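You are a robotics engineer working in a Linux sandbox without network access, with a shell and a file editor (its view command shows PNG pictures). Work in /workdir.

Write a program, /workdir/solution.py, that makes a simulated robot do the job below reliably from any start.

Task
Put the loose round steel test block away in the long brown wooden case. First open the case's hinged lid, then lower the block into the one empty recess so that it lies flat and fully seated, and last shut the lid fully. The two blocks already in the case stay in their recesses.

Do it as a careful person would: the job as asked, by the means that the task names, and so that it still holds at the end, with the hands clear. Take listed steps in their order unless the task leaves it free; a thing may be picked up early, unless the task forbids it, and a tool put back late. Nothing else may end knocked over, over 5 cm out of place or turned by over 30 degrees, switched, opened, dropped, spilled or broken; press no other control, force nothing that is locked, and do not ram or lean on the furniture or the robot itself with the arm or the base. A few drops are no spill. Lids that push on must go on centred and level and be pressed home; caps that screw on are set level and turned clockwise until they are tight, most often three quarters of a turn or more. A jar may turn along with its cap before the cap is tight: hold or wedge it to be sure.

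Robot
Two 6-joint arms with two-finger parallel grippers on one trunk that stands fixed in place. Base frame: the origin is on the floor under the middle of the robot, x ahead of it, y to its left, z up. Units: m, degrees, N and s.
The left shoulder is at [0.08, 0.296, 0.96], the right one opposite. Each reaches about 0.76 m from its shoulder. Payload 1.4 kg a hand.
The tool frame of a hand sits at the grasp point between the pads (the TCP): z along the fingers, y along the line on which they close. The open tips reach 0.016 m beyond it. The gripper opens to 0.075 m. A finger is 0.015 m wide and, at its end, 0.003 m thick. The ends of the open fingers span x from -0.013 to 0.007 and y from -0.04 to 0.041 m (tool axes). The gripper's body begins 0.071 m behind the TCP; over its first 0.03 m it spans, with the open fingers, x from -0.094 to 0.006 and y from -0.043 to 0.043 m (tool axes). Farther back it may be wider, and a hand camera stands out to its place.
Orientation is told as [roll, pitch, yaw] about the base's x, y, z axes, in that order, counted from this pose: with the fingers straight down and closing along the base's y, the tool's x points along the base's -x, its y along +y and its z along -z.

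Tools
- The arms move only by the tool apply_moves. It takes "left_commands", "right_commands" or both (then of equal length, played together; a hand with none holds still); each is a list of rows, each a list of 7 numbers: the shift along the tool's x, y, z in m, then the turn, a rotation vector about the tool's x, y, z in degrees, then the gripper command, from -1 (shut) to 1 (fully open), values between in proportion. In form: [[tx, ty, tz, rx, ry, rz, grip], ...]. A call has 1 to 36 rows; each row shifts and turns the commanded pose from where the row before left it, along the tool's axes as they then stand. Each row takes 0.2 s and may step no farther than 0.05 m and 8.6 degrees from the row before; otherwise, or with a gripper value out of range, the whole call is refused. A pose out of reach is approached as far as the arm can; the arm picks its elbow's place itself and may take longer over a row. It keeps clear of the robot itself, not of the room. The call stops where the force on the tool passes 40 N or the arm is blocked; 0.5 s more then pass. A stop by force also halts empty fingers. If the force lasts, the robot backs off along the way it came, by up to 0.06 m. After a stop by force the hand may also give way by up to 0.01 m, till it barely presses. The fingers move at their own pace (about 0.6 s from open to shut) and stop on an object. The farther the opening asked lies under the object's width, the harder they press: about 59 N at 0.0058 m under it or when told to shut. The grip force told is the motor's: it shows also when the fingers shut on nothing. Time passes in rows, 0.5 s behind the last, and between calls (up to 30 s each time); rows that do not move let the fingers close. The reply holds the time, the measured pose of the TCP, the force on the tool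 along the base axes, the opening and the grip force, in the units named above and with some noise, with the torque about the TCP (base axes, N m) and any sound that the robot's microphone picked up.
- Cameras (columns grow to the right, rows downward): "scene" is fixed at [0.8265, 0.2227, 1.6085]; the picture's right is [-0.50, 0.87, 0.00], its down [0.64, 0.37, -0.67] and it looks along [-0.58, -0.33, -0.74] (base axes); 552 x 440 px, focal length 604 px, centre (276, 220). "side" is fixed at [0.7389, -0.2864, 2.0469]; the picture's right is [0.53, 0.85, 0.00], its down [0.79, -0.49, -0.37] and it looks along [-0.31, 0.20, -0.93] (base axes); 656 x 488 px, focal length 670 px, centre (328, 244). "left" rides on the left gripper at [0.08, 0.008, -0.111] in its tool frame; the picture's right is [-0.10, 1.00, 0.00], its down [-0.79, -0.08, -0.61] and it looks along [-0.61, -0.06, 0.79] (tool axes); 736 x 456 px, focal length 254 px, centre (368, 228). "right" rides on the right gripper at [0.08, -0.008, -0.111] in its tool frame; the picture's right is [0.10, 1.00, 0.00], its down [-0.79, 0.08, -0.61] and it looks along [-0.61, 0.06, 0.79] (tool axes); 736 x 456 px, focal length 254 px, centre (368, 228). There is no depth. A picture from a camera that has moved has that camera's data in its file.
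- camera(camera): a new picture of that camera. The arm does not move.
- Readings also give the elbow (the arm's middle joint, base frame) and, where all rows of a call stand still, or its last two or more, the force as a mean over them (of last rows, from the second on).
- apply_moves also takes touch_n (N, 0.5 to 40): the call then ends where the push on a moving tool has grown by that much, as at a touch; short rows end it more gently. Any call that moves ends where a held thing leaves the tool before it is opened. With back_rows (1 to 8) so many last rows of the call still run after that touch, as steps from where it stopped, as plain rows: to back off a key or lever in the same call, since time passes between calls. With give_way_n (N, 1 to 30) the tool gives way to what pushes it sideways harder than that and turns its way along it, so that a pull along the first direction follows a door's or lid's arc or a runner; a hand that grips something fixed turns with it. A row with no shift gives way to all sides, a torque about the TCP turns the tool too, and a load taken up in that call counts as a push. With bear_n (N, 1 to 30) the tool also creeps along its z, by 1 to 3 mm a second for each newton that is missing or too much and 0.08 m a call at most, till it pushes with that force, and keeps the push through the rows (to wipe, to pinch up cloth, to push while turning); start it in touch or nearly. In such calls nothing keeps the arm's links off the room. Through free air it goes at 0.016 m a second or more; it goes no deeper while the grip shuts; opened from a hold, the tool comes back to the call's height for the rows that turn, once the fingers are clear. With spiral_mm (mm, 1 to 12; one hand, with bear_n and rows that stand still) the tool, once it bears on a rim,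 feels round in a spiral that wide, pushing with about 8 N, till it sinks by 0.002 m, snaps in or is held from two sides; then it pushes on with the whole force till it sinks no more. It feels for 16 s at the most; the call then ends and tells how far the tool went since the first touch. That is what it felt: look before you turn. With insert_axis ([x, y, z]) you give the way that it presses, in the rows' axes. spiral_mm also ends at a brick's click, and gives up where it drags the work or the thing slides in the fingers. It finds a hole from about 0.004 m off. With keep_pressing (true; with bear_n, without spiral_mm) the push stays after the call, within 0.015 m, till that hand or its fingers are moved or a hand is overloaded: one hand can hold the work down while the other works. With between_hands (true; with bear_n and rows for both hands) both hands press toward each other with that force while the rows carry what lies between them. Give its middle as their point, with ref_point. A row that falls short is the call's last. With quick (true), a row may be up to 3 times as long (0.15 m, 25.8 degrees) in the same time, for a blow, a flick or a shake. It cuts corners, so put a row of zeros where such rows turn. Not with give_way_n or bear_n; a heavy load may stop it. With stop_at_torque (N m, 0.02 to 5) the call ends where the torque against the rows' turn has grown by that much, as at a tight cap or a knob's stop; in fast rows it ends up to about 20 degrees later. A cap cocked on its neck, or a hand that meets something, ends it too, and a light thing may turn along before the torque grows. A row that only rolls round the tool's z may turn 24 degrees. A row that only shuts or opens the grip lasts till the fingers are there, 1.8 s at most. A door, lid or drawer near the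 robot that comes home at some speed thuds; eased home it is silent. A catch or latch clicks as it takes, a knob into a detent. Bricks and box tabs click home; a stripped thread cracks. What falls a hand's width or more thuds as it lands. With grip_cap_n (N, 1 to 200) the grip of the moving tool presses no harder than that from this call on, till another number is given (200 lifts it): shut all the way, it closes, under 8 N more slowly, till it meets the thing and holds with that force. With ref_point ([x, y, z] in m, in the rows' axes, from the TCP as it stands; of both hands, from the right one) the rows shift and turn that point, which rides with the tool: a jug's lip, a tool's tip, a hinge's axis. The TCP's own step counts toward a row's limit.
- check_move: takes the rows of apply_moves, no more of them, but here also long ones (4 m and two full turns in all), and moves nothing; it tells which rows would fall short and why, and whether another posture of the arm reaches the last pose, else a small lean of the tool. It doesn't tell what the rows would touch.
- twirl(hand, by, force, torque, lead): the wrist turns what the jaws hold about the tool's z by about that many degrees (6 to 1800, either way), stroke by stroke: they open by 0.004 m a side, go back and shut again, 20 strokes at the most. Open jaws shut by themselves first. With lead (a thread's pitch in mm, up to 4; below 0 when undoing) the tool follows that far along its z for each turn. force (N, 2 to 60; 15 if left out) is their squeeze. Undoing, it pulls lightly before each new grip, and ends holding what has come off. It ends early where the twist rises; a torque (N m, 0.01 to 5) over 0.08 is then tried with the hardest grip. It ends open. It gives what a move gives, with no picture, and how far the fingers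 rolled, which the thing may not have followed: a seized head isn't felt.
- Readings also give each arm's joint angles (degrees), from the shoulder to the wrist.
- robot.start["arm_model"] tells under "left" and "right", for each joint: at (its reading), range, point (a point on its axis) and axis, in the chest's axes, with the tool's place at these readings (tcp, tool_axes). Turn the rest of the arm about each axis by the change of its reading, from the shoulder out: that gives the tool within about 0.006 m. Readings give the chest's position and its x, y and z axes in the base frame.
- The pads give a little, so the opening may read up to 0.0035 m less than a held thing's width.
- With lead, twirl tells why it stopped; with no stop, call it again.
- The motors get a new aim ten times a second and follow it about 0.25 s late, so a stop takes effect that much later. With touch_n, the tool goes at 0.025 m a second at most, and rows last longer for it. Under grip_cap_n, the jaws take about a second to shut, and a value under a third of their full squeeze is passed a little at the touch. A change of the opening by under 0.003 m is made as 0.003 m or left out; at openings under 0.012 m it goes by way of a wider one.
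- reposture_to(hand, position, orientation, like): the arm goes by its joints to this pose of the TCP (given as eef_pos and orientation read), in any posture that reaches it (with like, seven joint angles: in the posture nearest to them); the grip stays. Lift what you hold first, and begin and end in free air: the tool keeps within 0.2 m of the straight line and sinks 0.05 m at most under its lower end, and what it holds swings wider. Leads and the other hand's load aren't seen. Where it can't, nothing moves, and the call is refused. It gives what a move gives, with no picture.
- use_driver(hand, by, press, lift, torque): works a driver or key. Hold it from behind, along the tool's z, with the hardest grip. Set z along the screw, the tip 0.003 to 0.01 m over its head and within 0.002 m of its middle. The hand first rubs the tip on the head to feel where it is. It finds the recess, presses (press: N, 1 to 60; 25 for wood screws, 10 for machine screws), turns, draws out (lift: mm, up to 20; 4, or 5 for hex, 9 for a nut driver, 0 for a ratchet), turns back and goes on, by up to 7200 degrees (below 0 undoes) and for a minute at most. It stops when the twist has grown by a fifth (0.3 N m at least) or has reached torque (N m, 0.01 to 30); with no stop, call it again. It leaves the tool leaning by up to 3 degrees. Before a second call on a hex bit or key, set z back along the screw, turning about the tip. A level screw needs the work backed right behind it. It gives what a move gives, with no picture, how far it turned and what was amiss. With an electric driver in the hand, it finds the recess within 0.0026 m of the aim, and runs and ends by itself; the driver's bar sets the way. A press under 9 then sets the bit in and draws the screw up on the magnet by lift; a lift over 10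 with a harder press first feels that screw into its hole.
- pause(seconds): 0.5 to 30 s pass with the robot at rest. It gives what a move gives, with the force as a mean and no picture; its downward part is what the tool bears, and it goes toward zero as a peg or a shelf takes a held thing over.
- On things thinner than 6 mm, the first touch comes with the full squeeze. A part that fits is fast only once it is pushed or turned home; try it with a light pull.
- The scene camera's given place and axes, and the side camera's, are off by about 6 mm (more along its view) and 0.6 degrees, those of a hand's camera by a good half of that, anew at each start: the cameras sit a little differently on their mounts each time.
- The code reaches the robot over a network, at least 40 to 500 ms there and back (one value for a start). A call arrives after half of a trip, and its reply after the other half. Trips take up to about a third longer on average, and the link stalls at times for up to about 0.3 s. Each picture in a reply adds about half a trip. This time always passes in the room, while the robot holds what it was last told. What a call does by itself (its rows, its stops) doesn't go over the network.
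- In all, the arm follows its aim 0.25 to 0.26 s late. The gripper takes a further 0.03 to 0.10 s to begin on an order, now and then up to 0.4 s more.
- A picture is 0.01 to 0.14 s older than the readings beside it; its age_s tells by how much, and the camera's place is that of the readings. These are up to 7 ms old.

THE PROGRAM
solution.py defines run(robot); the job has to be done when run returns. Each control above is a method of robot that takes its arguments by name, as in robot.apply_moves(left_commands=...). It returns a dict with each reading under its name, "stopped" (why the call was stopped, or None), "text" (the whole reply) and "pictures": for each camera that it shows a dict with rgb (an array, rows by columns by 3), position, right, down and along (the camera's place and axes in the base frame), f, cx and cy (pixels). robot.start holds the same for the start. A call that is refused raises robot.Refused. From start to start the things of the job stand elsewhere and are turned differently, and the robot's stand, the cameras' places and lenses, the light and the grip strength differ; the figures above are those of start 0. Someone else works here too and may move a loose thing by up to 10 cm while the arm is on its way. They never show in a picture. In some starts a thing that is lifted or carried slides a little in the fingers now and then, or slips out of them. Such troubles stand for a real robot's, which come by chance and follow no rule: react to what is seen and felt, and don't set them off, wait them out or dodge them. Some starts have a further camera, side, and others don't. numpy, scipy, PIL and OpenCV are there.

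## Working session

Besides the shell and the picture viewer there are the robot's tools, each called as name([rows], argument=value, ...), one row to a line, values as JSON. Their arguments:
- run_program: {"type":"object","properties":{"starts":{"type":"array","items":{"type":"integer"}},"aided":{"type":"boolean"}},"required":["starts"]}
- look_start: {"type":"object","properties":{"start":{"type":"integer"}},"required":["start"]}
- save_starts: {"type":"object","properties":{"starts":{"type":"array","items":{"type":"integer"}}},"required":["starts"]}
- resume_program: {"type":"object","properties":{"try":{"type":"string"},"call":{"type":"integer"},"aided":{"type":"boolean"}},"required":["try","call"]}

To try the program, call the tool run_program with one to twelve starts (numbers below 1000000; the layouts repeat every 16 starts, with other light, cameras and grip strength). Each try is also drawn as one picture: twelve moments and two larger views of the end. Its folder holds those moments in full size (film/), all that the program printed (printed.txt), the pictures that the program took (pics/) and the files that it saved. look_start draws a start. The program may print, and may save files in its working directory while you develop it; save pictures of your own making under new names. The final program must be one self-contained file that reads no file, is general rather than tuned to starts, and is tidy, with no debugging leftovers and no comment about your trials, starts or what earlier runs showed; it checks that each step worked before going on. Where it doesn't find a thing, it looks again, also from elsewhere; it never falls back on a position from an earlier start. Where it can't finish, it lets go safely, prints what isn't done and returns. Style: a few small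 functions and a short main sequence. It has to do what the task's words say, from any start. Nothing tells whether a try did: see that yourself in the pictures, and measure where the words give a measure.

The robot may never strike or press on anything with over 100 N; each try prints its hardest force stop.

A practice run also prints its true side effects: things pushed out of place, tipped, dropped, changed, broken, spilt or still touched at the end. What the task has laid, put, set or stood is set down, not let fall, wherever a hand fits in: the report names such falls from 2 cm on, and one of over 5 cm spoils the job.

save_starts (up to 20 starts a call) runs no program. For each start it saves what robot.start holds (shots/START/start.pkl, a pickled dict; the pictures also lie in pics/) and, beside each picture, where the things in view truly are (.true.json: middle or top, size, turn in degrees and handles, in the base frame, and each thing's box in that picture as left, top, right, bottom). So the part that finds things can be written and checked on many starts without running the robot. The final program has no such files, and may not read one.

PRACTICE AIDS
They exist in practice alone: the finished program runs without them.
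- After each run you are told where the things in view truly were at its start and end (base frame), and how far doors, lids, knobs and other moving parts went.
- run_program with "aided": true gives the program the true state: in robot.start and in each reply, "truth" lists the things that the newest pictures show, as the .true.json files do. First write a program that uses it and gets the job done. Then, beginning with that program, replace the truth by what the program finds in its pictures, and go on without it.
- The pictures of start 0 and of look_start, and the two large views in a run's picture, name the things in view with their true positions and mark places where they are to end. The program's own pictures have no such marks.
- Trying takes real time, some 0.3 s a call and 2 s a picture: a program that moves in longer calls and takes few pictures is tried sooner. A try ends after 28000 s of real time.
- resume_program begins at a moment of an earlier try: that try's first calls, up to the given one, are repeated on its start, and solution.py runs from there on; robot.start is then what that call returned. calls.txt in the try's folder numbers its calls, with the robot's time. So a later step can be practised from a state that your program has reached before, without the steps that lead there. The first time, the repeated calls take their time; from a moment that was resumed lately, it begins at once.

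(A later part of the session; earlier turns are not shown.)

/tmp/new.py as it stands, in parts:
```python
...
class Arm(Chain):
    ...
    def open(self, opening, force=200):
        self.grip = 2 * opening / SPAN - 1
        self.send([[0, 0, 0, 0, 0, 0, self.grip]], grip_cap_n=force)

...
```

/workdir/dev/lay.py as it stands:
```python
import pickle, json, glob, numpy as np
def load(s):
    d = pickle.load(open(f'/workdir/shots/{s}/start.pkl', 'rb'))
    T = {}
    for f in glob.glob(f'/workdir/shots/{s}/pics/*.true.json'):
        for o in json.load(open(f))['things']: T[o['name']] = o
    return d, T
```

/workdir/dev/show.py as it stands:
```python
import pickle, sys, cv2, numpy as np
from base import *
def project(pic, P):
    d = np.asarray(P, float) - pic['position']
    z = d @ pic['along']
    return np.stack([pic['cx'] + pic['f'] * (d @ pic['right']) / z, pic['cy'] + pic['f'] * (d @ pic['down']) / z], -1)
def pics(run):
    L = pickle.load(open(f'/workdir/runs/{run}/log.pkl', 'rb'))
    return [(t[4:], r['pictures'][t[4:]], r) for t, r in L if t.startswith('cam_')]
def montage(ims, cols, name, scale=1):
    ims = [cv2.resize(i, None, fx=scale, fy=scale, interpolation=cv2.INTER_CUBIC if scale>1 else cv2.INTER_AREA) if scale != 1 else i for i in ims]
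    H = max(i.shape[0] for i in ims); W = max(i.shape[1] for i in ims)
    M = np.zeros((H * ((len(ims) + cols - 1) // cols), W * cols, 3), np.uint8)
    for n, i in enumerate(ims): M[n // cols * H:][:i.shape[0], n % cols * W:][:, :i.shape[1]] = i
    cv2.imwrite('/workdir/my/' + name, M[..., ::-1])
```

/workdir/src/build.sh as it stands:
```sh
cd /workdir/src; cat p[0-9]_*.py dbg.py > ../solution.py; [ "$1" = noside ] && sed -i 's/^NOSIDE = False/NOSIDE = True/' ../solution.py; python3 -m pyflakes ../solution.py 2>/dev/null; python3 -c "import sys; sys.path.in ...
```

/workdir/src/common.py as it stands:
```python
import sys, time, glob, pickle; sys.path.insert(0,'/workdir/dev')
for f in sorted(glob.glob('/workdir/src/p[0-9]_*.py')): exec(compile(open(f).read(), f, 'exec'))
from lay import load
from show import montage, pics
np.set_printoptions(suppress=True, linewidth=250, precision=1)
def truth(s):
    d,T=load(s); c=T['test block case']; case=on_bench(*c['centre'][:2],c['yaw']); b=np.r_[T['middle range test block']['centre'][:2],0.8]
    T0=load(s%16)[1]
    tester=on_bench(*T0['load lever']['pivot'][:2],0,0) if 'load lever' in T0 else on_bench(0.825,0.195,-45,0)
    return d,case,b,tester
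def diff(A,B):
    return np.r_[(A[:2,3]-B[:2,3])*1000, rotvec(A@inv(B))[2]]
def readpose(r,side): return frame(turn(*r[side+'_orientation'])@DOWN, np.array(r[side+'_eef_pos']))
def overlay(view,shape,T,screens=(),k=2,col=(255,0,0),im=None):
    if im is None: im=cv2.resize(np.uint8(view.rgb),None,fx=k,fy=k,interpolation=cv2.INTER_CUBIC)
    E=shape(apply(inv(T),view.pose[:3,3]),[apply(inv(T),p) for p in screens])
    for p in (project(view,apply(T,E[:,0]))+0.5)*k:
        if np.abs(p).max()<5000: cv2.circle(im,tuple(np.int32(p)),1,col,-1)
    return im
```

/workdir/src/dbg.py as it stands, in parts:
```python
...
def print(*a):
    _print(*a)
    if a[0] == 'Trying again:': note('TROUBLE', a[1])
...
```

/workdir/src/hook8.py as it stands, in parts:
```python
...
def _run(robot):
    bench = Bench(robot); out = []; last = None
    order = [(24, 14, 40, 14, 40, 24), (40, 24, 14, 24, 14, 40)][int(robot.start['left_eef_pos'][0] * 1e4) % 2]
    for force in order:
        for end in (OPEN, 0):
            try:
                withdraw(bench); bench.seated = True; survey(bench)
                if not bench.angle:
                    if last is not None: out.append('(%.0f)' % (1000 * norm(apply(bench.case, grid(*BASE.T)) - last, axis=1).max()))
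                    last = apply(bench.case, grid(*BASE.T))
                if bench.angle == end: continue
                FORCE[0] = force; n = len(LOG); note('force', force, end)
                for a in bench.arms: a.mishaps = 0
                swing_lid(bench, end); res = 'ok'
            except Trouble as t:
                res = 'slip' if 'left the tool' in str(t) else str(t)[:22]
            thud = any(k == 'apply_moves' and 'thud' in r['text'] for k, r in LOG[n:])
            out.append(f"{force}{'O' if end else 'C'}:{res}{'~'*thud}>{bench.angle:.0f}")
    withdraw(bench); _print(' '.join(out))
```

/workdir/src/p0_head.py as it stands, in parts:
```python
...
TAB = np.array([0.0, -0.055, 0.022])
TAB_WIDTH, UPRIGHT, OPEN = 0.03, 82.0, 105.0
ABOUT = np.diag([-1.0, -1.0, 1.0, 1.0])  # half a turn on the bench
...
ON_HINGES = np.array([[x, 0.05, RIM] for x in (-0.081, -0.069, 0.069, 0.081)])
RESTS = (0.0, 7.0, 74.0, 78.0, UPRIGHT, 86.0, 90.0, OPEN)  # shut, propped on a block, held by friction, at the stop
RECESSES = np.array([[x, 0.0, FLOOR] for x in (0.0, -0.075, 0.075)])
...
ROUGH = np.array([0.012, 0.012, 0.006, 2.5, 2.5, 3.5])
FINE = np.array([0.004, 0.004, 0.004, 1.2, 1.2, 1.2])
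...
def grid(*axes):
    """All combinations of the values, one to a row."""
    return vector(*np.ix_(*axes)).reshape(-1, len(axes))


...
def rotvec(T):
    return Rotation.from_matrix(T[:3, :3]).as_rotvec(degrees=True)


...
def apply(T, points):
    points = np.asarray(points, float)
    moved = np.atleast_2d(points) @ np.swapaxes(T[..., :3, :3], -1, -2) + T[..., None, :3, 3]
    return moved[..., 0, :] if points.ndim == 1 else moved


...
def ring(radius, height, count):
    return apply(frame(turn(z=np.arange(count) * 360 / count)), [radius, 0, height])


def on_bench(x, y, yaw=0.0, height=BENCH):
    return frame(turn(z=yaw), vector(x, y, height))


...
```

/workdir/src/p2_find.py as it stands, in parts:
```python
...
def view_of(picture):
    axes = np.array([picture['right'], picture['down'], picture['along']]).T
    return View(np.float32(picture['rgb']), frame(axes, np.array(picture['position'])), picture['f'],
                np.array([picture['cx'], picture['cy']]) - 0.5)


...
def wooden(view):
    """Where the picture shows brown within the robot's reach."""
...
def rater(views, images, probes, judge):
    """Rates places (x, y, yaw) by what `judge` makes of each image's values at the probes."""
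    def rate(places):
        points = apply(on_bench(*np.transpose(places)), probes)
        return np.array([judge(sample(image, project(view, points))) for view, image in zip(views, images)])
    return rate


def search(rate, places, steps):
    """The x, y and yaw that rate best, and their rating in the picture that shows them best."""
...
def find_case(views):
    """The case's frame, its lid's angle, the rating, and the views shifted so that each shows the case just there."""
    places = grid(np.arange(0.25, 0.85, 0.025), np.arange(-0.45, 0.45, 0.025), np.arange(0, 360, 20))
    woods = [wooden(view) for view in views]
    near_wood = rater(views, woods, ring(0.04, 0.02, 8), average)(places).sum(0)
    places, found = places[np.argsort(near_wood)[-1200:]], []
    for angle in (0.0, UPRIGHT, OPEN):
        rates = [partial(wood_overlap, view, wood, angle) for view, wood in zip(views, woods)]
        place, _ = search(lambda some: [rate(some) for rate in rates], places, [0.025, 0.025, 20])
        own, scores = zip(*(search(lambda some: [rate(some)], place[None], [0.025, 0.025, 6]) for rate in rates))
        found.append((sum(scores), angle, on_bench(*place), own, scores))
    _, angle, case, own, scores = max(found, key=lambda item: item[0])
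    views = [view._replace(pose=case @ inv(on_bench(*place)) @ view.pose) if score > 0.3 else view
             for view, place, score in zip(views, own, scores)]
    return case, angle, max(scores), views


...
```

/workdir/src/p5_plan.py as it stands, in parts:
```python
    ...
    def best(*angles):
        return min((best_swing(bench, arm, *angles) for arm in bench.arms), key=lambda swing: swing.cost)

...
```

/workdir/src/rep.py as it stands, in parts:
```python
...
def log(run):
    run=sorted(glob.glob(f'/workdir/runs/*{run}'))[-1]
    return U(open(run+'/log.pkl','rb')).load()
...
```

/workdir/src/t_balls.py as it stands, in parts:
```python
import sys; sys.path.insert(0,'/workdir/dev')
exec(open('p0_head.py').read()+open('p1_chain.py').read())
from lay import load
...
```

run_program(starts=[720,722,724,725,730,734], aided=true)

```text
start 720: the program ran to its end; ended at 432 s after 173 calls; force stops 0; side effects: none; picture: runs/044_start720/film.png
truly, at the start (base frame, m): block case lid middle [0.433, -0.206, 0.828], turned to -0.0 degrees (shut 0.0, open 105.0); middle range test block middle [0.406, 0.053, 0.806], turned -10.0 degrees; block case top [0.433, -0.206, 0.807], turned -6.0 degrees; load lever middle [0.466, 0.261, 0.942], turned to -0.0 degrees (shut 0.0, open 60.0); handwheel middle [0.425, 0.4, 1.009], turned to -0.0 degrees (shut -1350.0, open 1560.0); anvil middle [0.428, 0.4, 1.129], slid to -0.0 (shut -0.03, open 0.035); test block case middle [0.433, -0.206, 0.808], turned -6.0 degrees; load dial middle [0.45, 0.272, 1.41], turned to 60.0 degrees (shut -60.0, open 60.0)
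truly, at the end (base frame, m): block case lid middle [0.437, -0.163, 0.867], turned to 69.8 degrees (shut 0.0, open 105.0); middle range test block middle [0.406, 0.053, 0.806], turned -10.0 degrees; handwheel middle [0.425, 0.4, 1.009], turned to -0.0 degrees (shut -1350.0, open 1560.0); low range test block middle [0.358, -0.198, 0.813], turned -6.0 degrees; load lever middle [0.466, 0.261, 0.942], turned to -0.0 degrees (shut 0.0, open 60.0); test block case middle [0.433, -0.206, 0.808], turned -6.0 degrees; high range test block middle [0.508, -0.213, 0.813], turned -6.0 degrees
truly, parts that move: block case lid turns from 0 (shut) to 105 (open) degrees: -0 at the start, -0 to 105 on the way, 69.8 at the end; load lever turns from 0 (shut) to 60 (open) degrees: -0 at the start, -0 to -0 on the way, -0 at the end; handwheel turns from -1350 (shut) to 1560 (open) degrees: -0 at the start, -0 to -0 on the way, -0 at the end; anvil slides from -30 (shut) to 35 (open) mm: -0 at the start, -0 to -0 on the way, -0 at the end; load dial turns from -60 (shut) to 60 (open) degrees: 60 at the start, 60 to 60 on the way, 60 at the end
70:ok seen 70 true 67.1; 62:the case does not show seen 66 true -0.0; 56:ok seen 0 true -0.0; 50:ok seen 0 true -0.0; 92:ok seen 105 true 105.0; 66:ok seen 70 true 69.8;
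t 432.2

start 722: the program ran to its end; ended at 470 s after 160 calls; force stops 0; side effects: none; picture: runs/044_start722/film.png
truly, at the start (base frame, m): block case lid middle [0.488, -0.13, 0.828], turned to -0.0 degrees (shut 0.0, open 105.0); middle range test block middle [0.581, 0.139, 0.806], turned 115.0 degrees; block case top [0.487, -0.131, 0.807], turned 130.0 degrees; test block case middle [0.487, -0.131, 0.808], turned 130.0 degrees; magnifying glass middle [0.531, -0.346, 0.809], turned -40.0 degrees
truly, at the end (base frame, m): block case lid middle [0.453, -0.159, 0.867], turned to 70.7 degrees (shut 0.0, open 105.0); middle range test block middle [0.581, 0.139, 0.806], turned 115.0 degrees; block case top [0.487, -0.131, 0.807], turned 130.0 degrees; high range test block middle [0.439, -0.073, 0.813], turned 130.0 degrees; test block case middle [0.487, -0.131, 0.808], turned 130.0 degrees; low range test block middle [0.535, -0.188, 0.813], turned 130.0 degrees; magnifying glass middle [0.531, -0.346, 0.809], turned -40.0 degrees
truly, parts that move: block case lid turns from 0 (shut) to 105 (open) degrees: -0 at the start, -0 to 105 on the way, 70.7 at the end; load lever turns from 0 (shut) to 60 (open) degrees: -0 at the start, -0 to -0 on the way, -0 at the end
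70:ok seen 70 true 71.5; 62:ok seen 66 true 64.7; 56:the fingers missed the seen 66 true -0.0; 50:the fingers missed the seen 0 true -0.0; 92:ok seen 105 true 105.0; 66:ok seen 70 true 70.7;
t 470.1

start 724: the program ran to its end; ended at 471 s after 155 calls; force stops 0; side effects: none; picture: runs/044_start724/film.png
truly, at the start (base frame, m): block case lid middle [0.582, 0.173, 0.828], turned to -0.0 degrees (shut 0.0, open 105.0); middle range test block middle [0.358, 0.079, 0.806], turned 68.0 degrees; block case top [0.582, 0.173, 0.807], turned -70.0 degrees; load lever middle [0.466, 0.311, 0.942], turned to -0.0 degrees (shut 0.0, open 60.0); handwheel middle [0.424, 0.45, 1.009], turned to -0.0 degrees (shut -1350.0, open 1560.0); anvil middle [0.428, 0.45, 1.129], slid to -0.0 (shut -0.03, open 0.035); magnifying glass middle [0.67, -0.169, 0.809], turned 5.0 degrees; test block case middle [0.582, 0.173, 0.808], turned -70.0 degrees
truly, at the end (base frame, m): block case lid middle [0.621, 0.188, 0.867], turned to 67.3 degrees (shut 0.0, open 105.0); middle range test block middle [0.358, 0.079, 0.806], turned 68.0 degrees; block case top [0.582, 0.173, 0.807], turned -70.0 degrees; handwheel middle [0.424, 0.45, 1.009], turned to -0.0 degrees (shut -1350.0, open 1560.0); load lever middle [0.466, 0.311, 0.942], turned to -0.0 degrees (shut 0.0, open 60.0); anvil middle [0.428, 0.45, 1.129], slid to -0.0 (shut -0.03, open 0.035); low range test block middle [0.556, 0.244, 0.813], turned -70.0 degrees; test block case middle [0.582, 0.173, 0.808], turned -70.0 degrees
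truly, parts that move: block case lid turns from 0 (shut) to 105 (open) degrees: -0 at the start, -0 to 105 on the way, 67.3 at the end; load lever turns from 0 (shut) to 60 (open) degrees: -0 at the start, -0 to -0 on the way, -0 at the end; handwheel turns from -1350 (shut) to 1560 (open) degrees: -0 at the start, -0 to -0 on the way, -0 at the end; anvil slides from -30 (shut) to 35 (open) mm: -0 at the start, -0 to -0 on the way, -0 at the end; spare wall switch turns from 0 (shut) to 10 (open) degrees: -0 at the start, -0 to -0 on the way, -0 at the end
70:ok seen 70 true 67.4; 62:ok seen 66 true 65.3; 56:the case does not show seen 66 true -0.0; 50:ok seen 0 true -0.0; 92:ok seen 105 true 105.0; 66:ok seen 66 true 67.3;
t 470.6

start 725: the program ran to its end; ended at 506 s after 163 calls; force stops 0; side effects: none; picture: runs/044_start725/film.png
truly, at the start (base frame, m): block case lid middle [0.631, 0.015, 0.828], turned to -0.0 degrees (shut 0.0, open 105.0); middle range test block middle [0.441, -0.043, 0.806], turned 119.0 degrees; block case top [0.631, 0.015, 0.807], turned -143.0 degrees; load lever middle [0.516, 0.211, 0.942], turned to -0.0 degrees (shut 0.0, open 60.0); handwheel middle [0.474, 0.35, 1.009], turned to -0.0 degrees (shut -1350.0, open 1560.0); anvil middle [0.478, 0.35, 1.129], slid to -0.0 (shut -0.03, open 0.035); test block case middle [0.631, 0.015, 0.808], turned -143.0 degrees
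truly, at the end (base frame, m): block case lid middle [0.653, -0.017, 0.866], turned to 64.3 degrees (shut 0.0, open 105.0); middle range test block middle [0.441, -0.043, 0.806], turned 119.0 degrees; block case top [0.63, 0.014, 0.807], turned -143.0 degrees; handwheel middle [0.474, 0.35, 1.009], turned to -0.0 degrees (shut -1350.0, open 1560.0); anvil middle [0.478, 0.35, 1.129], slid to -0.0 (shut -0.03, open 0.035); load lever middle [0.516, 0.211, 0.942], turned to -0.0 degrees (shut 0.0, open 60.0)
truly, parts that move: block case lid turns from 0 (shut) to 105 (open) degrees: -0 at the start, -0 to 105 on the way, 64.3 at the end; load lever turns from 0 (shut) to 60 (open) degrees: -0 at the start, -0 to -0 on the way, -0 at the end; handwheel turns from -1350 (shut) to 1560 (open) degrees: -0 at the start, -0 to -0 on the way, -0 at the end; anvil slides from -30 (shut) to 35 (open) mm: -0 at the start, -0 to -0 on the way, -0 at the end
70:slip seen 66 true 66.2; 62:ok seen 66 true 64.6; 56:ok seen 0 true -0.0; 50:ok seen 0 true -0.0; 92:ok seen 105 true 105.0; 66:ok seen 66 true 64.3;
t 505.7

start 730: the program ran to its end; ended at 502 s after 166 calls; force stops 0; side effects: none; picture: runs/044_start730/film.png
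truly, at the start (base frame, m): block case lid middle [0.553, -0.11, 0.828], turned to -0.0 degrees (shut 0.0, open 105.0); middle range test block middle [0.454, 0.065, 0.806], turned -63.0 degrees; block case top [0.553, -0.11, 0.807], turned 25.0 degrees; load lever middle [0.516, 0.211, 0.942], turned to -0.0 degrees (shut 0.0, open 60.0); handwheel middle [0.475, 0.35, 1.009], turned to -0.0 degrees (shut -1350.0, open 1560.0); test block case middle [0.553, -0.11, 0.808], turned 25.0 degrees; anvil middle [0.478, 0.35, 1.129], slid to -0.0 (shut -0.03, open 0.035)
truly, at the end (base frame, m): block case lid middle [0.537, -0.072, 0.867], turned to 66.6 degrees (shut 0.0, open 105.0); middle range test block middle [0.454, 0.065, 0.806], turned -63.0 degrees; block case top [0.554, -0.109, 0.807], turned 25.0 degrees; handwheel middle [0.475, 0.35, 1.009], turned to -0.0 degrees (shut -1350.0, open 1560.0); anvil middle [0.478, 0.35, 1.129], slid to -0.0 (shut -0.03, open 0.035); load lever middle [0.516, 0.211, 0.942], turned to -0.0 degrees (shut 0.0, open 60.0); low range test block middle [0.486, -0.141, 0.813], turned 25.0 degrees; test block case middle [0.554, -0.109, 0.808], turned 25.0 degrees
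truly, parts that move: block case lid turns from 0 (shut) to 105 (open) degrees: -0 at the start, -0 to 86.4 on the way, 66.6 at the end; load lever turns from 0 (shut) to 60 (open) degrees: -0 at the start, -0 to -0 on the way, -0 at the end; handwheel turns from -1350 (shut) to 1560 (open) degrees: -0 at the start, -0 to -0 on the way, -0 at the end; anvil slides from -30 (shut) to 35 (open) mm: -0 at the start, -0 to -0 on the way, -0 at the end; load dial turns from -60 (shut) to 60 (open) degrees: 60 at the start, 60 to 60 on the way, 60 at the end
70:ok seen 70 true 69.0; 62:the fingers missed the seen 70 true 67.8; 56:ok seen 0 true -0.0; 50:ok seen 0 true -0.0; 92:slip seen 86 true 85.3; 66:ok seen 70 true 66.6;
t 502.1

start 734: the program ran to its end; ended at 475 s after 163 calls; force stops 0; side effects: none; picture: runs/044_start734/film.png
truly, at the start (base frame, m): block case lid middle [0.507, -0.049, 0.828], turned to -0.0 degrees (shut 0.0, open 105.0); middle range test block middle [0.442, 0.158, 0.806], turned -87.0 degrees; block case top [0.507, -0.049, 0.807], turned 177.0 degrees; load lever middle [0.516, 0.311, 0.942], turned to -0.0 degrees (shut 0.0, open 60.0); test block case middle [0.507, -0.049, 0.808], turned 177.0 degrees; handwheel middle [0.474, 0.45, 1.009], turned to -0.0 degrees (shut -1350.0, open 1560.0); anvil middle [0.478, 0.45, 1.129], slid to -0.0 (shut -0.03, open 0.035)
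truly, at the end (base frame, m): block case lid middle [0.506, -0.091, 0.867], turned to 66.5 degrees (shut 0.0, open 105.0); middle range test block middle [0.442, 0.158, 0.806], turned -87.0 degrees; block case top [0.508, -0.05, 0.807], turned 177.0 degrees; handwheel middle [0.474, 0.45, 1.009], turned to -0.0 degrees (shut -1350.0, open 1560.0); load lever middle [0.516, 0.311, 0.942], turned to -0.0 degrees (shut 0.0, open 60.0); anvil middle [0.478, 0.45, 1.129], slid to -0.0 (shut -0.03, open 0.035); high range test block middle [0.433, -0.046, 0.813], turned 177.0 degrees; test block case middle [0.508, -0.05, 0.808], turned 177.0 degrees
truly, parts that move: block case lid turns from 0 (shut) to 105 (open) degrees: -0 at the start, -0 to 105 on the way, 66.5 at the end; load lever turns from 0 (shut) to 60 (open) degrees: -0 at the start, -0 to -0 on the way, -0 at the end; handwheel turns from -1350 (shut) to 1560 (open) degrees: -0 at the start, -0 to -0 on the way, -0 at the end; anvil slides from -30 (shut) to 35 (open) mm: -0 at the start, -0 to -0 on the way, -0 at the end
70:ok seen 66 true 67.1; 62:ok seen 66 true 65.7; 56:ok seen 54 true -0.0; 50:ok seen 0 true -0.0; 92:ok seen 105 true 105.0; 66:ok seen 66 true 66.5;
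t 474.9
```

```bash
cd /workdir/src; cat > t_mid.py <<'E'
exec(open('common.py').read())
import json, rep
from multiprocessing import Pool
cv2.setNumThreads(1)
sets=[]
for run in sorted(glob.glob('/workdir/runs/044_start*')):
    L=rep.log(run.split('/')[-1]); s=int(run.split('start')[1]); cur=None; seen=set()
    for k,r in L:
        if k=='note' and r=='REST': cur=[]
        elif k=='note' and r.startswith('TRUE'):
            a=float(r.split()[1]); key=round(a/3)
            if key not in seen: sets.append((s,a,cur)); seen.add(key)
            cur=None
        elif cur is not None and k.startswith('cam_'): cur.append(view_of(r['pictures'][k[4:]]))
L=rep.log('043_start708'); P=[view_of(r['pictures'][k[4:]]) for k,r in L if k.startswith('cam_')]; sets.append((708,65.5,P[14:16]))
ANG=(0.,66.,70.,74.,78.,82.,105.)
def scores(views):
    places = grid(np.arange(0.25, 0.85, 0.025), np.arange(-0.45, 0.45, 0.025), np.arange(0, 360, 20))
    woods = [wooden(view) for view in views]
    near_wood = rater(views, woods, ring(0.04, 0.02, 8), average)(places).sum(0)
    places, found = places[np.argsort(near_wood)[-1200:]], []
    for angle in ANG:
        rates = [partial(wood_overlap, view, wood, angle) for view, wood in zip(views, woods)]
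        place, _ = search(lambda some: [rate(some) for rate in rates], places, [0.025, 0.025, 20])
        own, sc = zip(*(search(lambda some: [rate(some)], place[None], [0.025, 0.025, 6]) for rate in rates))
        found.append((np.mean(sc),place))
    return found
def job(i):
    s,a,views=sets[i]; case=truth(s%16)[1]; out=f'{s} {a:5.1f}'
    for v in (views[:1],views):
        f=scores(v); b=max(f,key=lambda x:x[0])
        out+=' | '+' '.join('%2d%s'%(100*x[0],'*' if x is b else ' ') for x in f)+' %s'%np.int32(diff(on_bench(*b[1]),case))
    return out
if __name__=='__main__':
    print(ANG)
    with Pool(2) as p: print('\n'.join(p.map(job,range(len(sets)))))
E
time python3 t_mid.py
```

```text
(0.0, 66.0, 70.0, 74.0, 78.0, 82.0, 105.0)
720  67.1 | 63  96* 94  88  81  72  44  [-9  1  0] | 62  91* 91  84  75  66  42  [-4  2  0]
720  -0.0 | 97* 64  61  59  55  53  57  [-9  0  0] | 94* 61  57  52  50  50  54  [  0   0 179]
720 105.0 | 45  41  42  42  43  45  75* [-8  0  0] | 37  32  32  33  34  35  63* [-6  1  0]
720  69.8 | 61  93  96* 93  85  76  43  [-9  0  0] | 59  88  91* 88  80  70  41  [-6  1  0]
722  71.5 | 51  71  76* 74  69  65  48  [ -4 -11   0] | 51  67  70* 70  67  63  36  [  2 -10   0]
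722  64.7 | 54  73* 68  62  57  53  45  [ -3 -10   0] | 53  72* 68  62  57  55  32  [ 1 -9  0]
722  -0.0 | 96* 63  63  64  63  61  57  [ -2 -11 180] | 96* 53  54  56  56  54  37  [ 0 -8  0]
722 105.0 | 43  55  59  63  66  70  85* [ -4 -11   0] | 42  47  49  52  55  59  81* [  2 -10   0]
724  67.4 | 48  67* 65  60  57  51  13  [  3 -18   0] | 56  68* 64  59  54  48  29  [  3 -12  -1]
724  -0.0 | 92* 40  42  43  41  41  14  [  2 -16   0] | 92* 52  51  49  46  46  34  [ 3 -7 -2]
724 105.0 | 36  52  52  52  51  50  82* [  1 -17   0] | 45  48  52  54  56  57  84* [  2 -11   0]
725  66.2 | 68  94* 93  89  84  76  39  [ 3 -4  0] | 58  86* 84  77  72  69  32  [-4 -2  0]
725  -0.0 | 93* 70  68  65  62  58  59  [ 3 -4  0] | 94* 60  59  56  53  50  29  [  -1    0 -179]
725 105.0 | 35  32  32  30  30  28  66* [ 3 -5  0] | 39  38  39  40  40  40  76* [ 0 -5  0]
725  64.3 | 70  95* 93  88  83  76  41  [ 2 -4  0] | 58  87* 82  75  71  68  34  [-5 -2  0]
730  69.0 | 50  61* 59  50  47  45  37  [3 6 0] | 55  73* 72  67  59  51  26  [0 3 0]
730  -0.0 | 86* 52  47  40  38  40  48  [3 6 0] | 88* 51  43  35  30  26  10  [-1  0  0]
730  85.3 | 44  47  54  60  67  71* 45  [3 8 0] | 36  38  45  53  60  66* 41  [0 3 0]
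730  66.6 | 54  59* 54  53  51  48  41  [1 5 0] | 59  74* 70  63  55  46  23  [0 1 0]
734  67.1 | 67  96* 95  90  82  72  44  [3 6 0] | 58  77* 75  69  61  53  18  [2 6 0]
734  -0.0 | 95* 70  67  63  58  54  56  [5 7 0] | 93* 57  51  45  38  32   9  [   0    2 -179]
734 105.0 | 37  31  30  29  30  31  64* [5 6 0] | 20  20  18  23  31  36  58* [3 5 0]
708  65.5 | 57  70* 64  58  52  47  40  [-1 -9  0] | 54  66* 62  56  52  47  27  [-1 -6  0]
real	0m44.215s
user	1m22.129s
sys	0m0.892s
```

```bash
cd /workdir/src; python3 - <<'E'
def sub(f,a,b):
    s=open(f).read(); assert s.count(a)==1,(f,a,s.count(a)); open(f,'w').write(s.replace(a,b))
sub('p0_head.py',"RESTS = (0.0, 7.0, 74.0, 78.0, UPRIGHT, 86.0, 90.0, OPEN)  # shut, propped on a block, held by friction, at the stop",
 "RESTS = (0.0, 7.0, *np.arange(AJAR, 91, 4), OPEN)  # shut, propped on a block, held by friction, at the stop")
sub('p0_head.py',"TAB_WIDTH, UPRIGHT, OPEN = 0.03, 82.0, 105.0","TAB_WIDTH = 0.03\nAJAR, UPRIGHT, OPEN = 66.0, 82.0, 105.0")
sub('p2_find.py',"for angle in (0.0, UPRIGHT, OPEN):","for angle in (0.0, AJAR, UPRIGHT, OPEN):")
s=open('hook8.py').read()
s=s.replace("[(24, 14, 40, 14, 40, 24), (40, 24, 14, 24, 14, 40)]","[(6, 14, 9, 14, 9, 6), (9, 6, 14, 6, 14, 9)]")
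open('hook8.py','w').write(s)
E
python3 rep.py 044_start722 | grep -v plan_route | awk '/TRUE/{n++} n>=2 && n<4' | cut -c1-130 | grep -v "^  move" | head -30
sh build.sh; cat hook8.py >> ../solution.py; python3 -c "import sys; sys.path.insert(0,'/workdir'); import solution"
```

```text
TRUE 64.7
  grip 0.0497 0.1
 fit#18 case 0.97 n337 a58.0 [-11.1  -3.   -0.8] [ 1.6 -3.5  1.4]
 fit#18 case 0.97 n337 a62.0 [-3.3  3.8 -2.6] [-1.  -0.5  1.3]
 fit#18 case 0.97 n337 a66.0 [ 4.4 10.5 -5.1] [-3.6  2.5  1.3]
 fit#19 case 0.96 n379 a66.0 [-0.8 -1.4  1.3] [-0.1 -0.1  0.1]
 fit#20 case 0.97 n392 a66.0 [ 1.2 -0.8  1. ] [-0.4  0.7  0. ]
   !! 230.6 None ['heard: thud']
  grip 0.0 14.9
  grip 0.0503 0.0
REST
TRUE -0.0
  grip 0.0503 0.1
 fit#23 case 1.00 n453 a0.0 [ 1.9  8.9 -4.3] [-2.5  1.   1.1]
 fit#24 case 1.00 n556 a0.0 [-0.1  0.2  1.9] [-0.  -0.2  0.1]
 fit#25 case 1.00 n548 a0.0 [-0.2 -0.4  0.9] [0.1 0.1 0.2]
  grip 0.0 1.6
  grip 0.0501 0.1
REST
```

run_program(starts=[724,725,730,734,708,709])

```text
start 724: the program ran to its end; ended at 641 s after 247 calls; force stops 0; side effects: none; picture: runs/045_start724/film.png
truly, at the start (base frame, m): block case lid middle [0.582, 0.173, 0.828], turned to -0.0 degrees (shut 0.0, open 105.0); middle range test block middle [0.358, 0.079, 0.806], turned 68.0 degrees; block case top [0.582, 0.173, 0.807], turned -70.0 degrees; load lever middle [0.466, 0.311, 0.942], turned to -0.0 degrees (shut 0.0, open 60.0); handwheel middle [0.424, 0.45, 1.009], turned to -0.0 degrees (shut -1350.0, open 1560.0); anvil middle [0.428, 0.45, 1.129], slid to -0.0 (shut -0.03, open 0.035); magnifying glass middle [0.67, -0.169, 0.809], turned 5.0 degrees; test block case middle [0.582, 0.173, 0.808], turned -70.0 degrees
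truly, at the end (base frame, m): block case lid middle [0.652, 0.2, 0.861], turned to 105.0 degrees (shut 0.0, open 105.0); middle range test block middle [0.358, 0.079, 0.806], turned 68.0 degrees; block case top [0.583, 0.174, 0.807], turned -69.0 degrees; handwheel middle [0.424, 0.45, 1.009], turned to -0.0 degrees (shut -1350.0, open 1560.0); load lever middle [0.466, 0.311, 0.942], turned to -0.0 degrees (shut 0.0, open 60.0); anvil middle [0.428, 0.45, 1.129], slid to -0.0 (shut -0.03, open 0.035); low range test block middle [0.557, 0.244, 0.813], turned -69.0 degrees
truly, parts that move: block case lid turns from 0 (shut) to 105 (open) degrees: -0 at the start, -0 to 105 on the way, 105 at the end; load lever turns from 0 (shut) to 60 (open) degrees: -0 at the start, -0 to -0 on the way, -0 at the end; handwheel turns from -1350 (shut) to 1560 (open) degrees: -0 at the start, -0 to -0 on the way, -0 at the end; anvil slides from -30 (shut) to 35 (open) mm: -0 at the start, -0 to -0 on the way, -0 at the end; spare wall switch turns from 0 (shut) to 10 (open) degrees: -0 at the start, -0 to -0 on the way, -0 at the end
6O:slip~>0 (0) (0) 14O:ok>105 14C:slip~>0 (2) 9O:ok>105 9C:ok>0 (3) 14O:ok>105 14C:slip~>0 (3) 9O:ok>105 9C:slip>105 6C:slip>105
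t 640.9

start 725: the program ran to its end; ended at 777 s after 278 calls; force stops 0; side effects: none; picture: runs/045_start725/film.png
truly, at the start (base frame, m): block case lid middle [0.631, 0.015, 0.828], turned to -0.0 degrees (shut 0.0, open 105.0); middle range test block middle [0.441, -0.043, 0.806], turned 119.0 degrees; block case top [0.631, 0.015, 0.807], turned -143.0 degrees; load lever middle [0.516, 0.211, 0.942], turned to -0.0 degrees (shut 0.0, open 60.0); handwheel middle [0.474, 0.35, 1.009], turned to -0.0 degrees (shut -1350.0, open 1560.0); anvil middle [0.478, 0.35, 1.129], slid to -0.0 (shut -0.03, open 0.035); test block case middle [0.631, 0.015, 0.808], turned -143.0 degrees
truly, at the end (base frame, m): block case lid middle [0.628, 0.018, 0.828], turned to -0.0 degrees (shut 0.0, open 105.0); middle range test block middle [0.441, -0.043, 0.806], turned 119.0 degrees; block case top [0.628, 0.017, 0.807], turned -143.0 degrees; handwheel middle [0.474, 0.35, 1.009], turned to -0.0 degrees (shut -1350.0, open 1560.0); anvil middle [0.478, 0.35, 1.129], slid to -0.0 (shut -0.03, open 0.035); load lever middle [0.516, 0.211, 0.942], turned to -0.0 degrees (shut 0.0, open 60.0)
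truly, parts that move: block case lid turns from 0 (shut) to 105 (open) degrees: -0 at the start, -0 to 105 on the way, -0 at the end; load lever turns from 0 (shut) to 60 (open) degrees: -0 at the start, -0 to -0 on the way, -0 at the end; handwheel turns from -1350 (shut) to 1560 (open) degrees: -0 at the start, -0 to -0 on the way, -0 at the end; anvil slides from -30 (shut) to 35 (open) mm: -0 at the start, -0 to -0 on the way, -0 at the end
9O:ok>105 9C:slip~>0 (5) 6O:ok>105 6C:slip~>0 (2) 14O:ok>105 14C:slip~>0 (2) 6O:slip>105 6C:slip~>0 (0) 14O:slip>105 14C:slip~>0 (0) 9O:slip>105 9C:slip~>0
t 776.9

start 730: the program ran to its end; ended at 844 s after 308 calls; force stops 0; side effects: none; picture: runs/045_start730/film.png
truly, at the start (base frame, m): block case lid middle [0.553, -0.11, 0.828], turned to -0.0 degrees (shut 0.0, open 105.0); middle range test block middle [0.454, 0.065, 0.806], turned -63.0 degrees; block case top [0.553, -0.11, 0.807], turned 25.0 degrees; load lever middle [0.516, 0.211, 0.942], turned to -0.0 degrees (shut 0.0, open 60.0); handwheel middle [0.475, 0.35, 1.009], turned to -0.0 degrees (shut -1350.0, open 1560.0); test block case middle [0.553, -0.11, 0.808], turned 25.0 degrees; anvil middle [0.478, 0.35, 1.129], slid to -0.0 (shut -0.03, open 0.035)
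truly, at the end (base frame, m): block case lid middle [0.544, -0.049, 0.867], turned to 84.4 degrees (shut 0.0, open 105.0); middle range test block middle [0.454, 0.065, 0.806], turned -63.0 degrees; block case top [0.565, -0.101, 0.807], turned 21.0 degrees; handwheel middle [0.475, 0.35, 1.009], turned to -0.0 degrees (shut -1350.0, open 1560.0); anvil middle [0.478, 0.35, 1.129], slid to -0.0 (shut -0.03, open 0.035); load lever middle [0.516, 0.211, 0.942], turned to -0.0 degrees (shut 0.0, open 60.0); low range test block middle [0.493, -0.131, 0.813], turned 22.0 degrees
truly, parts that move: block case lid turns from 0 (shut) to 105 (open) degrees: -0 at the start, -0 to 105 on the way, 84.4 at the end; load lever turns from 0 (shut) to 60 (open) degrees: -0 at the start, -0 to -0 on the way, -0 at the end; handwheel turns from -1350 (shut) to 1560 (open) degrees: -0 at the start, -0 to -0 on the way, -0 at the end; anvil slides from -30 (shut) to 35 (open) mm: -0 at the start, -0 to -0 on the way, -0 at the end
6O:slip>74 6C:ok>0 (6) 14O:ok>105 14C:ok~>0 (2) 9O:slip>78 9C:ok~>0 (4) 14O:slip>105 14C:ok>86 9O:ok>105 9C:ok>86 6O:ok>105 6C:ok>86
t 844.2

start 734: the program ran to its end; ended at 706 s after 286 calls; force stops 0; side effects: none; picture: runs/045_start734/film.png
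truly, at the start (base frame, m): block case lid middle [0.507, -0.049, 0.828], turned to -0.0 degrees (shut 0.0, open 105.0); middle range test block middle [0.442, 0.158, 0.806], turned -87.0 degrees; block case top [0.507, -0.049, 0.807], turned 177.0 degrees; load lever middle [0.516, 0.311, 0.942], turned to -0.0 degrees (shut 0.0, open 60.0); test block case middle [0.507, -0.049, 0.808], turned 177.0 degrees; handwheel middle [0.474, 0.45, 1.009], turned to -0.0 degrees (shut -1350.0, open 1560.0); anvil middle [0.478, 0.45, 1.129], slid to -0.0 (shut -0.03, open 0.035)
truly, at the end (base frame, m): block case lid middle [0.505, -0.051, 0.828], turned to -0.0 degrees (shut 0.0, open 105.0); middle range test block middle [0.442, 0.158, 0.806], turned -87.0 degrees; block case top [0.505, -0.051, 0.807], turned 178.0 degrees; handwheel middle [0.474, 0.45, 1.009], turned to -0.0 degrees (shut -1350.0, open 1560.0); load lever middle [0.516, 0.311, 0.942], turned to -0.0 degrees (shut 0.0, open 60.0); anvil middle [0.478, 0.45, 1.129], slid to -0.0 (shut -0.03, open 0.035); high range test block middle [0.431, -0.048, 0.813], turned 178.0 degrees; test block case middle [0.505, -0.051, 0.808], turned 178.0 degrees
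truly, parts that move: block case lid turns from 0 (shut) to 105 (open) degrees: -0 at the start, -0 to 105 on the way, -0 at the end; load lever turns from 0 (shut) to 60 (open) degrees: -0 at the start, -0 to -0 on the way, -0 at the end; handwheel turns from -1350 (shut) to 1560 (open) degrees: -0 at the start, -0 to -0 on the way, -0 at the end; anvil slides from -30 (shut) to 35 (open) mm: -0 at the start, -0 to -0 on the way, -0 at the end
6O:ok>105 6C:ok~>0 (2) 14O:the case does not show>0 (5) (0) 9O:ok>105 9C:ok~>0 (4) 14O:ok>105 14C:ok>0 (4) 9O:ok>105 9C:ok~>0 (0) 6O:ok>105 6C:ok>0
t 706.1

start 708: the program ran to its end; ended at 719 s after 302 calls; force stops 0; side effects: none; picture: runs/045_start708/film.png
truly, at the start (base frame, m): block case lid middle [0.582, 0.173, 0.828], turned to -0.0 degrees (shut 0.0, open 105.0); middle range test block middle [0.358, 0.079, 0.806], turned 68.0 degrees; block case top [0.582, 0.173, 0.807], turned -70.0 degrees; load lever middle [0.466, 0.311, 0.942], turned to -0.0 degrees (shut 0.0, open 60.0); handwheel middle [0.424, 0.45, 1.009], turned to -0.0 degrees (shut -1350.0, open 1560.0); anvil middle [0.428, 0.45, 1.129], slid to -0.0 (shut -0.03, open 0.035); magnifying glass middle [0.67, -0.169, 0.809], turned 5.0 degrees; test block case middle [0.582, 0.173, 0.808], turned -70.0 degrees; load dial middle [0.45, 0.322, 1.41], turned to 60.0 degrees (shut -60.0, open 60.0)
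truly, at the end (base frame, m): block case lid middle [0.582, 0.175, 0.828], turned to -0.0 degrees (shut 0.0, open 105.0); middle range test block middle [0.358, 0.079, 0.806], turned 68.0 degrees; block case top [0.583, 0.175, 0.807], turned -70.0 degrees; handwheel middle [0.424, 0.45, 1.009], turned to -0.0 degrees (shut -1350.0, open 1560.0); load lever middle [0.466, 0.311, 0.942], turned to -0.0 degrees (shut 0.0, open 60.0); anvil middle [0.428, 0.45, 1.129], slid to -0.0 (shut -0.03, open 0.035); low range test block middle [0.557, 0.245, 0.813], turned -70.0 degrees
truly, parts that move: block case lid turns from 0 (shut) to 105 (open) degrees: -0 at the start, -0 to 105 on the way, -0 at the end; load lever turns from 0 (shut) to 60 (open) degrees: -0 at the start, -0 to -0 on the way, -0 at the end; handwheel turns from -1350 (shut) to 1560 (open) degrees: -0 at the start, -0 to -0 on the way, -0 at the end; anvil slides from -30 (shut) to 35 (open) mm: -0 at the start, -0 to -0 on the way, -0 at the end; load dial turns from -60 (shut) to 60 (open) degrees: 60 at the start, 60 to 60 on the way, 60 at the end; spare wall switch turns from 0 (shut) to 10 (open) degrees: -0 at the start, -0 to -0 on the way, -0 at the end
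9O:ok>105 9C:ok~>0 (0) 6O:ok>105 6C:slip>78 14O:ok>105 14C:ok>0 (0) 6O:ok>105 6C:ok~>0 (0) 14O:ok>105 14C:ok>0 (1) 9O:ok>105 9C:ok~>0
t 718.6

start 709: the program ran to its end; ended at 614 s after 209 calls; force stops 0; side effects: none; picture: runs/045_start709/film.png
truly, at the start (base frame, m): block case lid middle [0.631, 0.015, 0.828], turned to -0.0 degrees (shut 0.0, open 105.0); middle range test block middle [0.441, -0.043, 0.806], turned 119.0 degrees; block case top [0.631, 0.015, 0.807], turned -143.0 degrees; load lever middle [0.516, 0.211, 0.942], turned to -0.0 degrees (shut 0.0, open 60.0); handwheel middle [0.475, 0.35, 1.009], turned to -0.0 degrees (shut -1350.0, open 1560.0); anvil middle [0.478, 0.35, 1.129], slid to -0.0 (shut -0.03, open 0.035); diamond indenter middle [0.478, 0.35, 1.256], slid to -0.0 (shut 0.0, open 0.005); test block case middle [0.631, 0.015, 0.808], turned -143.0 degrees; load dial middle [0.5, 0.222, 1.41], turned to 60.0 degrees (shut -60.0, open 60.0)
truly, at the end (base frame, m): block case lid middle [0.674, -0.042, 0.861], turned to 105.0 degrees (shut 0.0, open 105.0); middle range test block middle [0.441, -0.043, 0.806], turned 119.0 degrees; block case top [0.63, 0.017, 0.807], turned -143.0 degrees; handwheel middle [0.475, 0.35, 1.009], turned to -0.0 degrees (shut -1350.0, open 1560.0); anvil middle [0.478, 0.35, 1.129], slid to -0.0 (shut -0.03, open 0.035); load lever middle [0.516, 0.211, 0.942], turned to -0.0 degrees (shut 0.0, open 60.0); diamond indenter middle [0.478, 0.35, 1.256], slid to -0.0 (shut 0.0, open 0.005)
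truly, parts that move: block case lid turns from 0 (shut) to 105 (open) degrees: -0 at the start, -0 to 105 on the way, 105 at the end; load lever turns from 0 (shut) to 60 (open) degrees: -0 at the start, -0 to -0 on the way, -0 at the end; handwheel turns from -1350 (shut) to 1560 (open) degrees: -0 at the start, -0 to -0 on the way, -0 at the end; anvil slides from -30 (shut) to 35 (open) mm: -0 at the start, -0 to -0 on the way, -0 at the end; diamond indenter slides from 0 (shut) to 5 (open) mm: -0 at the start, -0 to -0 on the way, -0 at the end; load dial turns from -60 (shut) to 60 (open) degrees: 60 at the start, 60 to 60 on the way, 60 at the end
9O:ok>105 9C:slip~>0 (0) 6O:ok>105 6C:slip~>0 (0) 14O:slip>105 14C:the lid does not stand>90 6O:the lid does not stand>105 6C:the lid does not stand>90 14O:the lid does not stand>105 14C:slip~>0 (3) 9O:ok>105 9C:the lid does not stand>90
t 613.4
```

```bash
cd /workdir/src; cat > t_osc.py <<'E'
import sys; from rep import *
np.set_printoptions(suppress=True,precision=1,linewidth=200)
L=log(sys.argv[1]); n=-1; row={}
for k,r in L:
    if k.startswith('cam_'): n+=1
    if k=='fit' and r['kind']=='case': row.setdefault(n,[]).append(r)
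for n,rs in row.items():
    if len(rs)>4 and (len(sys.argv)<3 or int(sys.argv[2])<=n<=int(sys.argv[3])):
        print(n,'R' if rs[0]['slack'][0]>0.01 else 'F',' '.join('%d:%.2f(%.0fmm,%.0f°)'%(r['ang'],r['share'],1e0*np.linalg.norm(r['d']),np.linalg.norm(r['r'])) for r in rs if r['ang']>80))
E
python3 t_osc.py 045_start709 20 70; python3 rep.py 045_start709 q | grep -E "^find_case|^force" | sed -n 9,22p
```

```text
22 R 82:0.51(14mm,3°) 86:0.52(15mm,3°) 90:0.54(14mm,3°) 105:0.70(19mm,4°)
25 F 82:0.34(8mm,1°) 86:0.34(8mm,1°) 90:0.35(8mm,1°)
31 F 82:0.49(4mm,1°) 86:0.52(6mm,1°) 90:0.54(6mm,1°) 105:0.85(7mm,1°)
34 R 82:0.54(14mm,3°) 86:0.55(14mm,3°) 90:0.56(14mm,3°) 105:0.37(10mm,4°)
37 R 82:0.46(14mm,3°) 86:0.48(14mm,3°) 90:0.48(13mm,3°) 105:0.63(17mm,4°)
40 R 82:0.55(16mm,3°) 86:0.55(16mm,3°) 90:0.56(16mm,3°) 105:0.37(10mm,4°)
43 R 82:0.46(14mm,3°) 86:0.49(14mm,3°) 90:0.53(14mm,3°) 105:0.62(17mm,4°)
46 R 82:0.50(14mm,3°) 86:0.51(14mm,3°) 90:0.52(14mm,3°) 105:0.71(19mm,4°)
55 F 82:0.50(3mm,1°) 86:0.51(3mm,1°) 90:0.55(6mm,1°) 105:0.98(6mm,1°)
58 R 82:0.53(14mm,3°) 86:0.55(14mm,3°) 90:0.56(14mm,3°) 105:0.38(11mm,3°)
find_case [631.7   8.3  37.3] 0.0 0.94
force 14 105.0
find_case [ 635.6    4.8 -142.7] 105.0 0.85
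force 14 0
find_case [ 635.6    4.2 -142.7] 105.0 0.85
force 6 105.0
find_case [ 635.6    4.2 -142.7] 105.0 0.85
force 6 0
find_case [ 635.6    4.2 -142.7] 105.0 0.85
force 14 105.0
find_case [ 635.6    4.8 -142.7] 105.0 0.85
force 14 0
find_case [ 629.8   10.6 -142.7] 0.0 0.94
force 9 105.0
```

```bash
cd /workdir/src; python3 rep.py 045_start709 q 22 34 37 | grep -E "fit#(22|34|37) "
```

```text
 fit#22 case 0.70 n555 a105.0 [-8.8  2.2 16.8] [-1.5 -3.9  0.6]
 fit#34 case 0.56 n552 a90.0 [ 0.4 -4.5 13.7] [ 0.1 -2.8 -0.3]
 fit#37 case 0.63 n489 a105.0 [-6.3  4.1 15.4] [-1.2 -3.6  0.3]
```

View /workdir/my/rep.png

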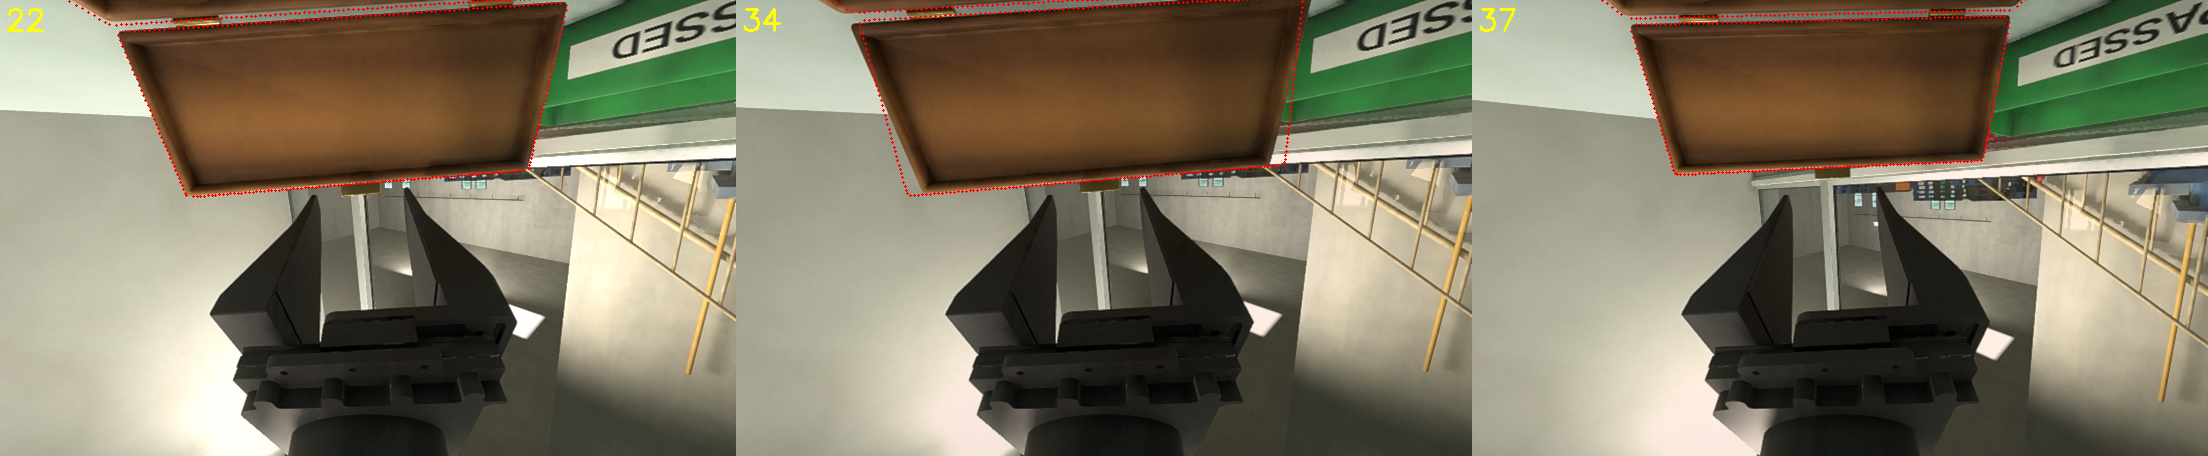

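```bash
cd /workdir/src; cat > t_slack.py <<'E'
exec(open('common.py').read())
import rep, os
from multiprocessing import Pool
def job(run):
    L=rep.log(run.split('/')[-1]); n=-1; best={}
    for k,r in L:
        if k.startswith('cam_'): n+=1
        if k=='fit' and 'slack' in r and r['share']>best.get((n,r['kind']),{'share':0.6})['share']: best[n,r['kind']]=r
    out=[]
    for (n,kind),r in best.items():
        if r['slack'][2]<0.001: continue
        pivot=apply(r['view'][1],[0,0,.14]); D=r['T']@inv(r['guess'])
        out.append([int(run.split('start')[1]),kind=='case',r['slack'][0]>0.01,r['share'],*(1000*(apply(D,pivot)-pivot)),*rotvec(D)])
    return out
runs=[r for r in sorted(glob.glob('/workdir/runs/0[2-4]*')) if os.path.exists(r+'/log.pkl') and int(r.split('/')[-1][:3])>=24]
with Pool(2) as p: A=np.array(sum(p.map(job,runs),[]))
np.save('/workdir/my/slack.npy',A); print(len(runs))
for case in (1,0):
  for rough in (1,0):
    B=A[(A[:,1]==case)&(A[:,2]==rough)]; print('case' if case else 'block','rough' if rough else 'fine',len(B),'starts',len(set(B[:,0])))
    print('  mean',B[:,4:].mean(0),'sd',B[:,4:].std(0)); print('  p1',np.percentile(B[:,4:],1,axis=0),'p99',np.percentile(B[:,4:],99,axis=0)); print('  min',B[:,4:].min(0),'max',B[:,4:].max(0))
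    s=(ROUGH if rough else FINE)*[1000,1000,1000,1,1,1]; z=norm(B[:,4:]/s,axis=1); print('  z pct',np.percentile(z,[50,90,99,100]))
E
time python3 t_slack.py
```

```text
97
case rough 663 starts 74
  mean [-0.8 -1.3  3.  -0.3 -0.7  0.5] sd [4.8 6.9 5.9 1.8 2.3 1.5]
  p1 [-12.7 -22.9  -9.   -3.8  -4.5  -3.8] p99 [11.8 12.8 16.9  4.2  4.6  3.4]
  min [-17.1 -27.9 -22.   -5.7  -5.   -5.5] max [15.7 19.9 17.5  5.7  5.   4.5]
  z pct [1.6 2.9 3.3 4.1]
case fine 1376 starts 74
  mean [ 0.  -0.   0.2  0.  -0.   0. ] sd [1.4 2.1 2.4 0.4 0.4 0.4]
  p1 [-3.5 -5.  -8.8 -1.3 -1.  -1.2] p99 [3.9 6.6 7.  1.5 0.8 1.2]
  min [ -6.4  -8.8 -10.2  -3.2  -2.1  -3.1] max [ 6.2  9.3 15.3  2.4  2.2  1.9]
  z pct [0.7 1.7 2.9 4.8]
block rough 124 starts 65
  mean [-0.4  0.4  0.6 -0.4  0.7  0. ] sd [8.5 9.2 5.8 2.2 1.7 0.1]
  p1 [-18.6 -22.1 -12.5  -4.1  -2.9  -0.2] p99 [19.8 22.1 11.6  3.9  4.3  0.3]
  min [-19.1 -22.9 -13.2  -4.7  -3.1  -0.2] max [20.1 25.1 12.5  4.6  4.9  0.3]
  z pct [1.7 2.6 3.1 3.5]
block fine 177 starts 65
  mean [-0.2 -0.1  0.8 -0.  -0.1 -0. ] sd [2.2 2.1 2.7 0.5 0.5 0. ]
  p1 [-3.7 -4.9 -9.2 -1.2 -1.8 -0.1] p99 [ 8.3  5.7 12.3  1.3  1.   0.1]
  min [ -3.8  -6.6 -10.6  -2.4  -2.8  -0.1] max [11.7 12.  14.8  1.6  1.5  0.1]
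  z pct [0.7 1.3 4.3 4.9]
real	0m3.355s
user	0m1.821s
sys	0m2.928s
```

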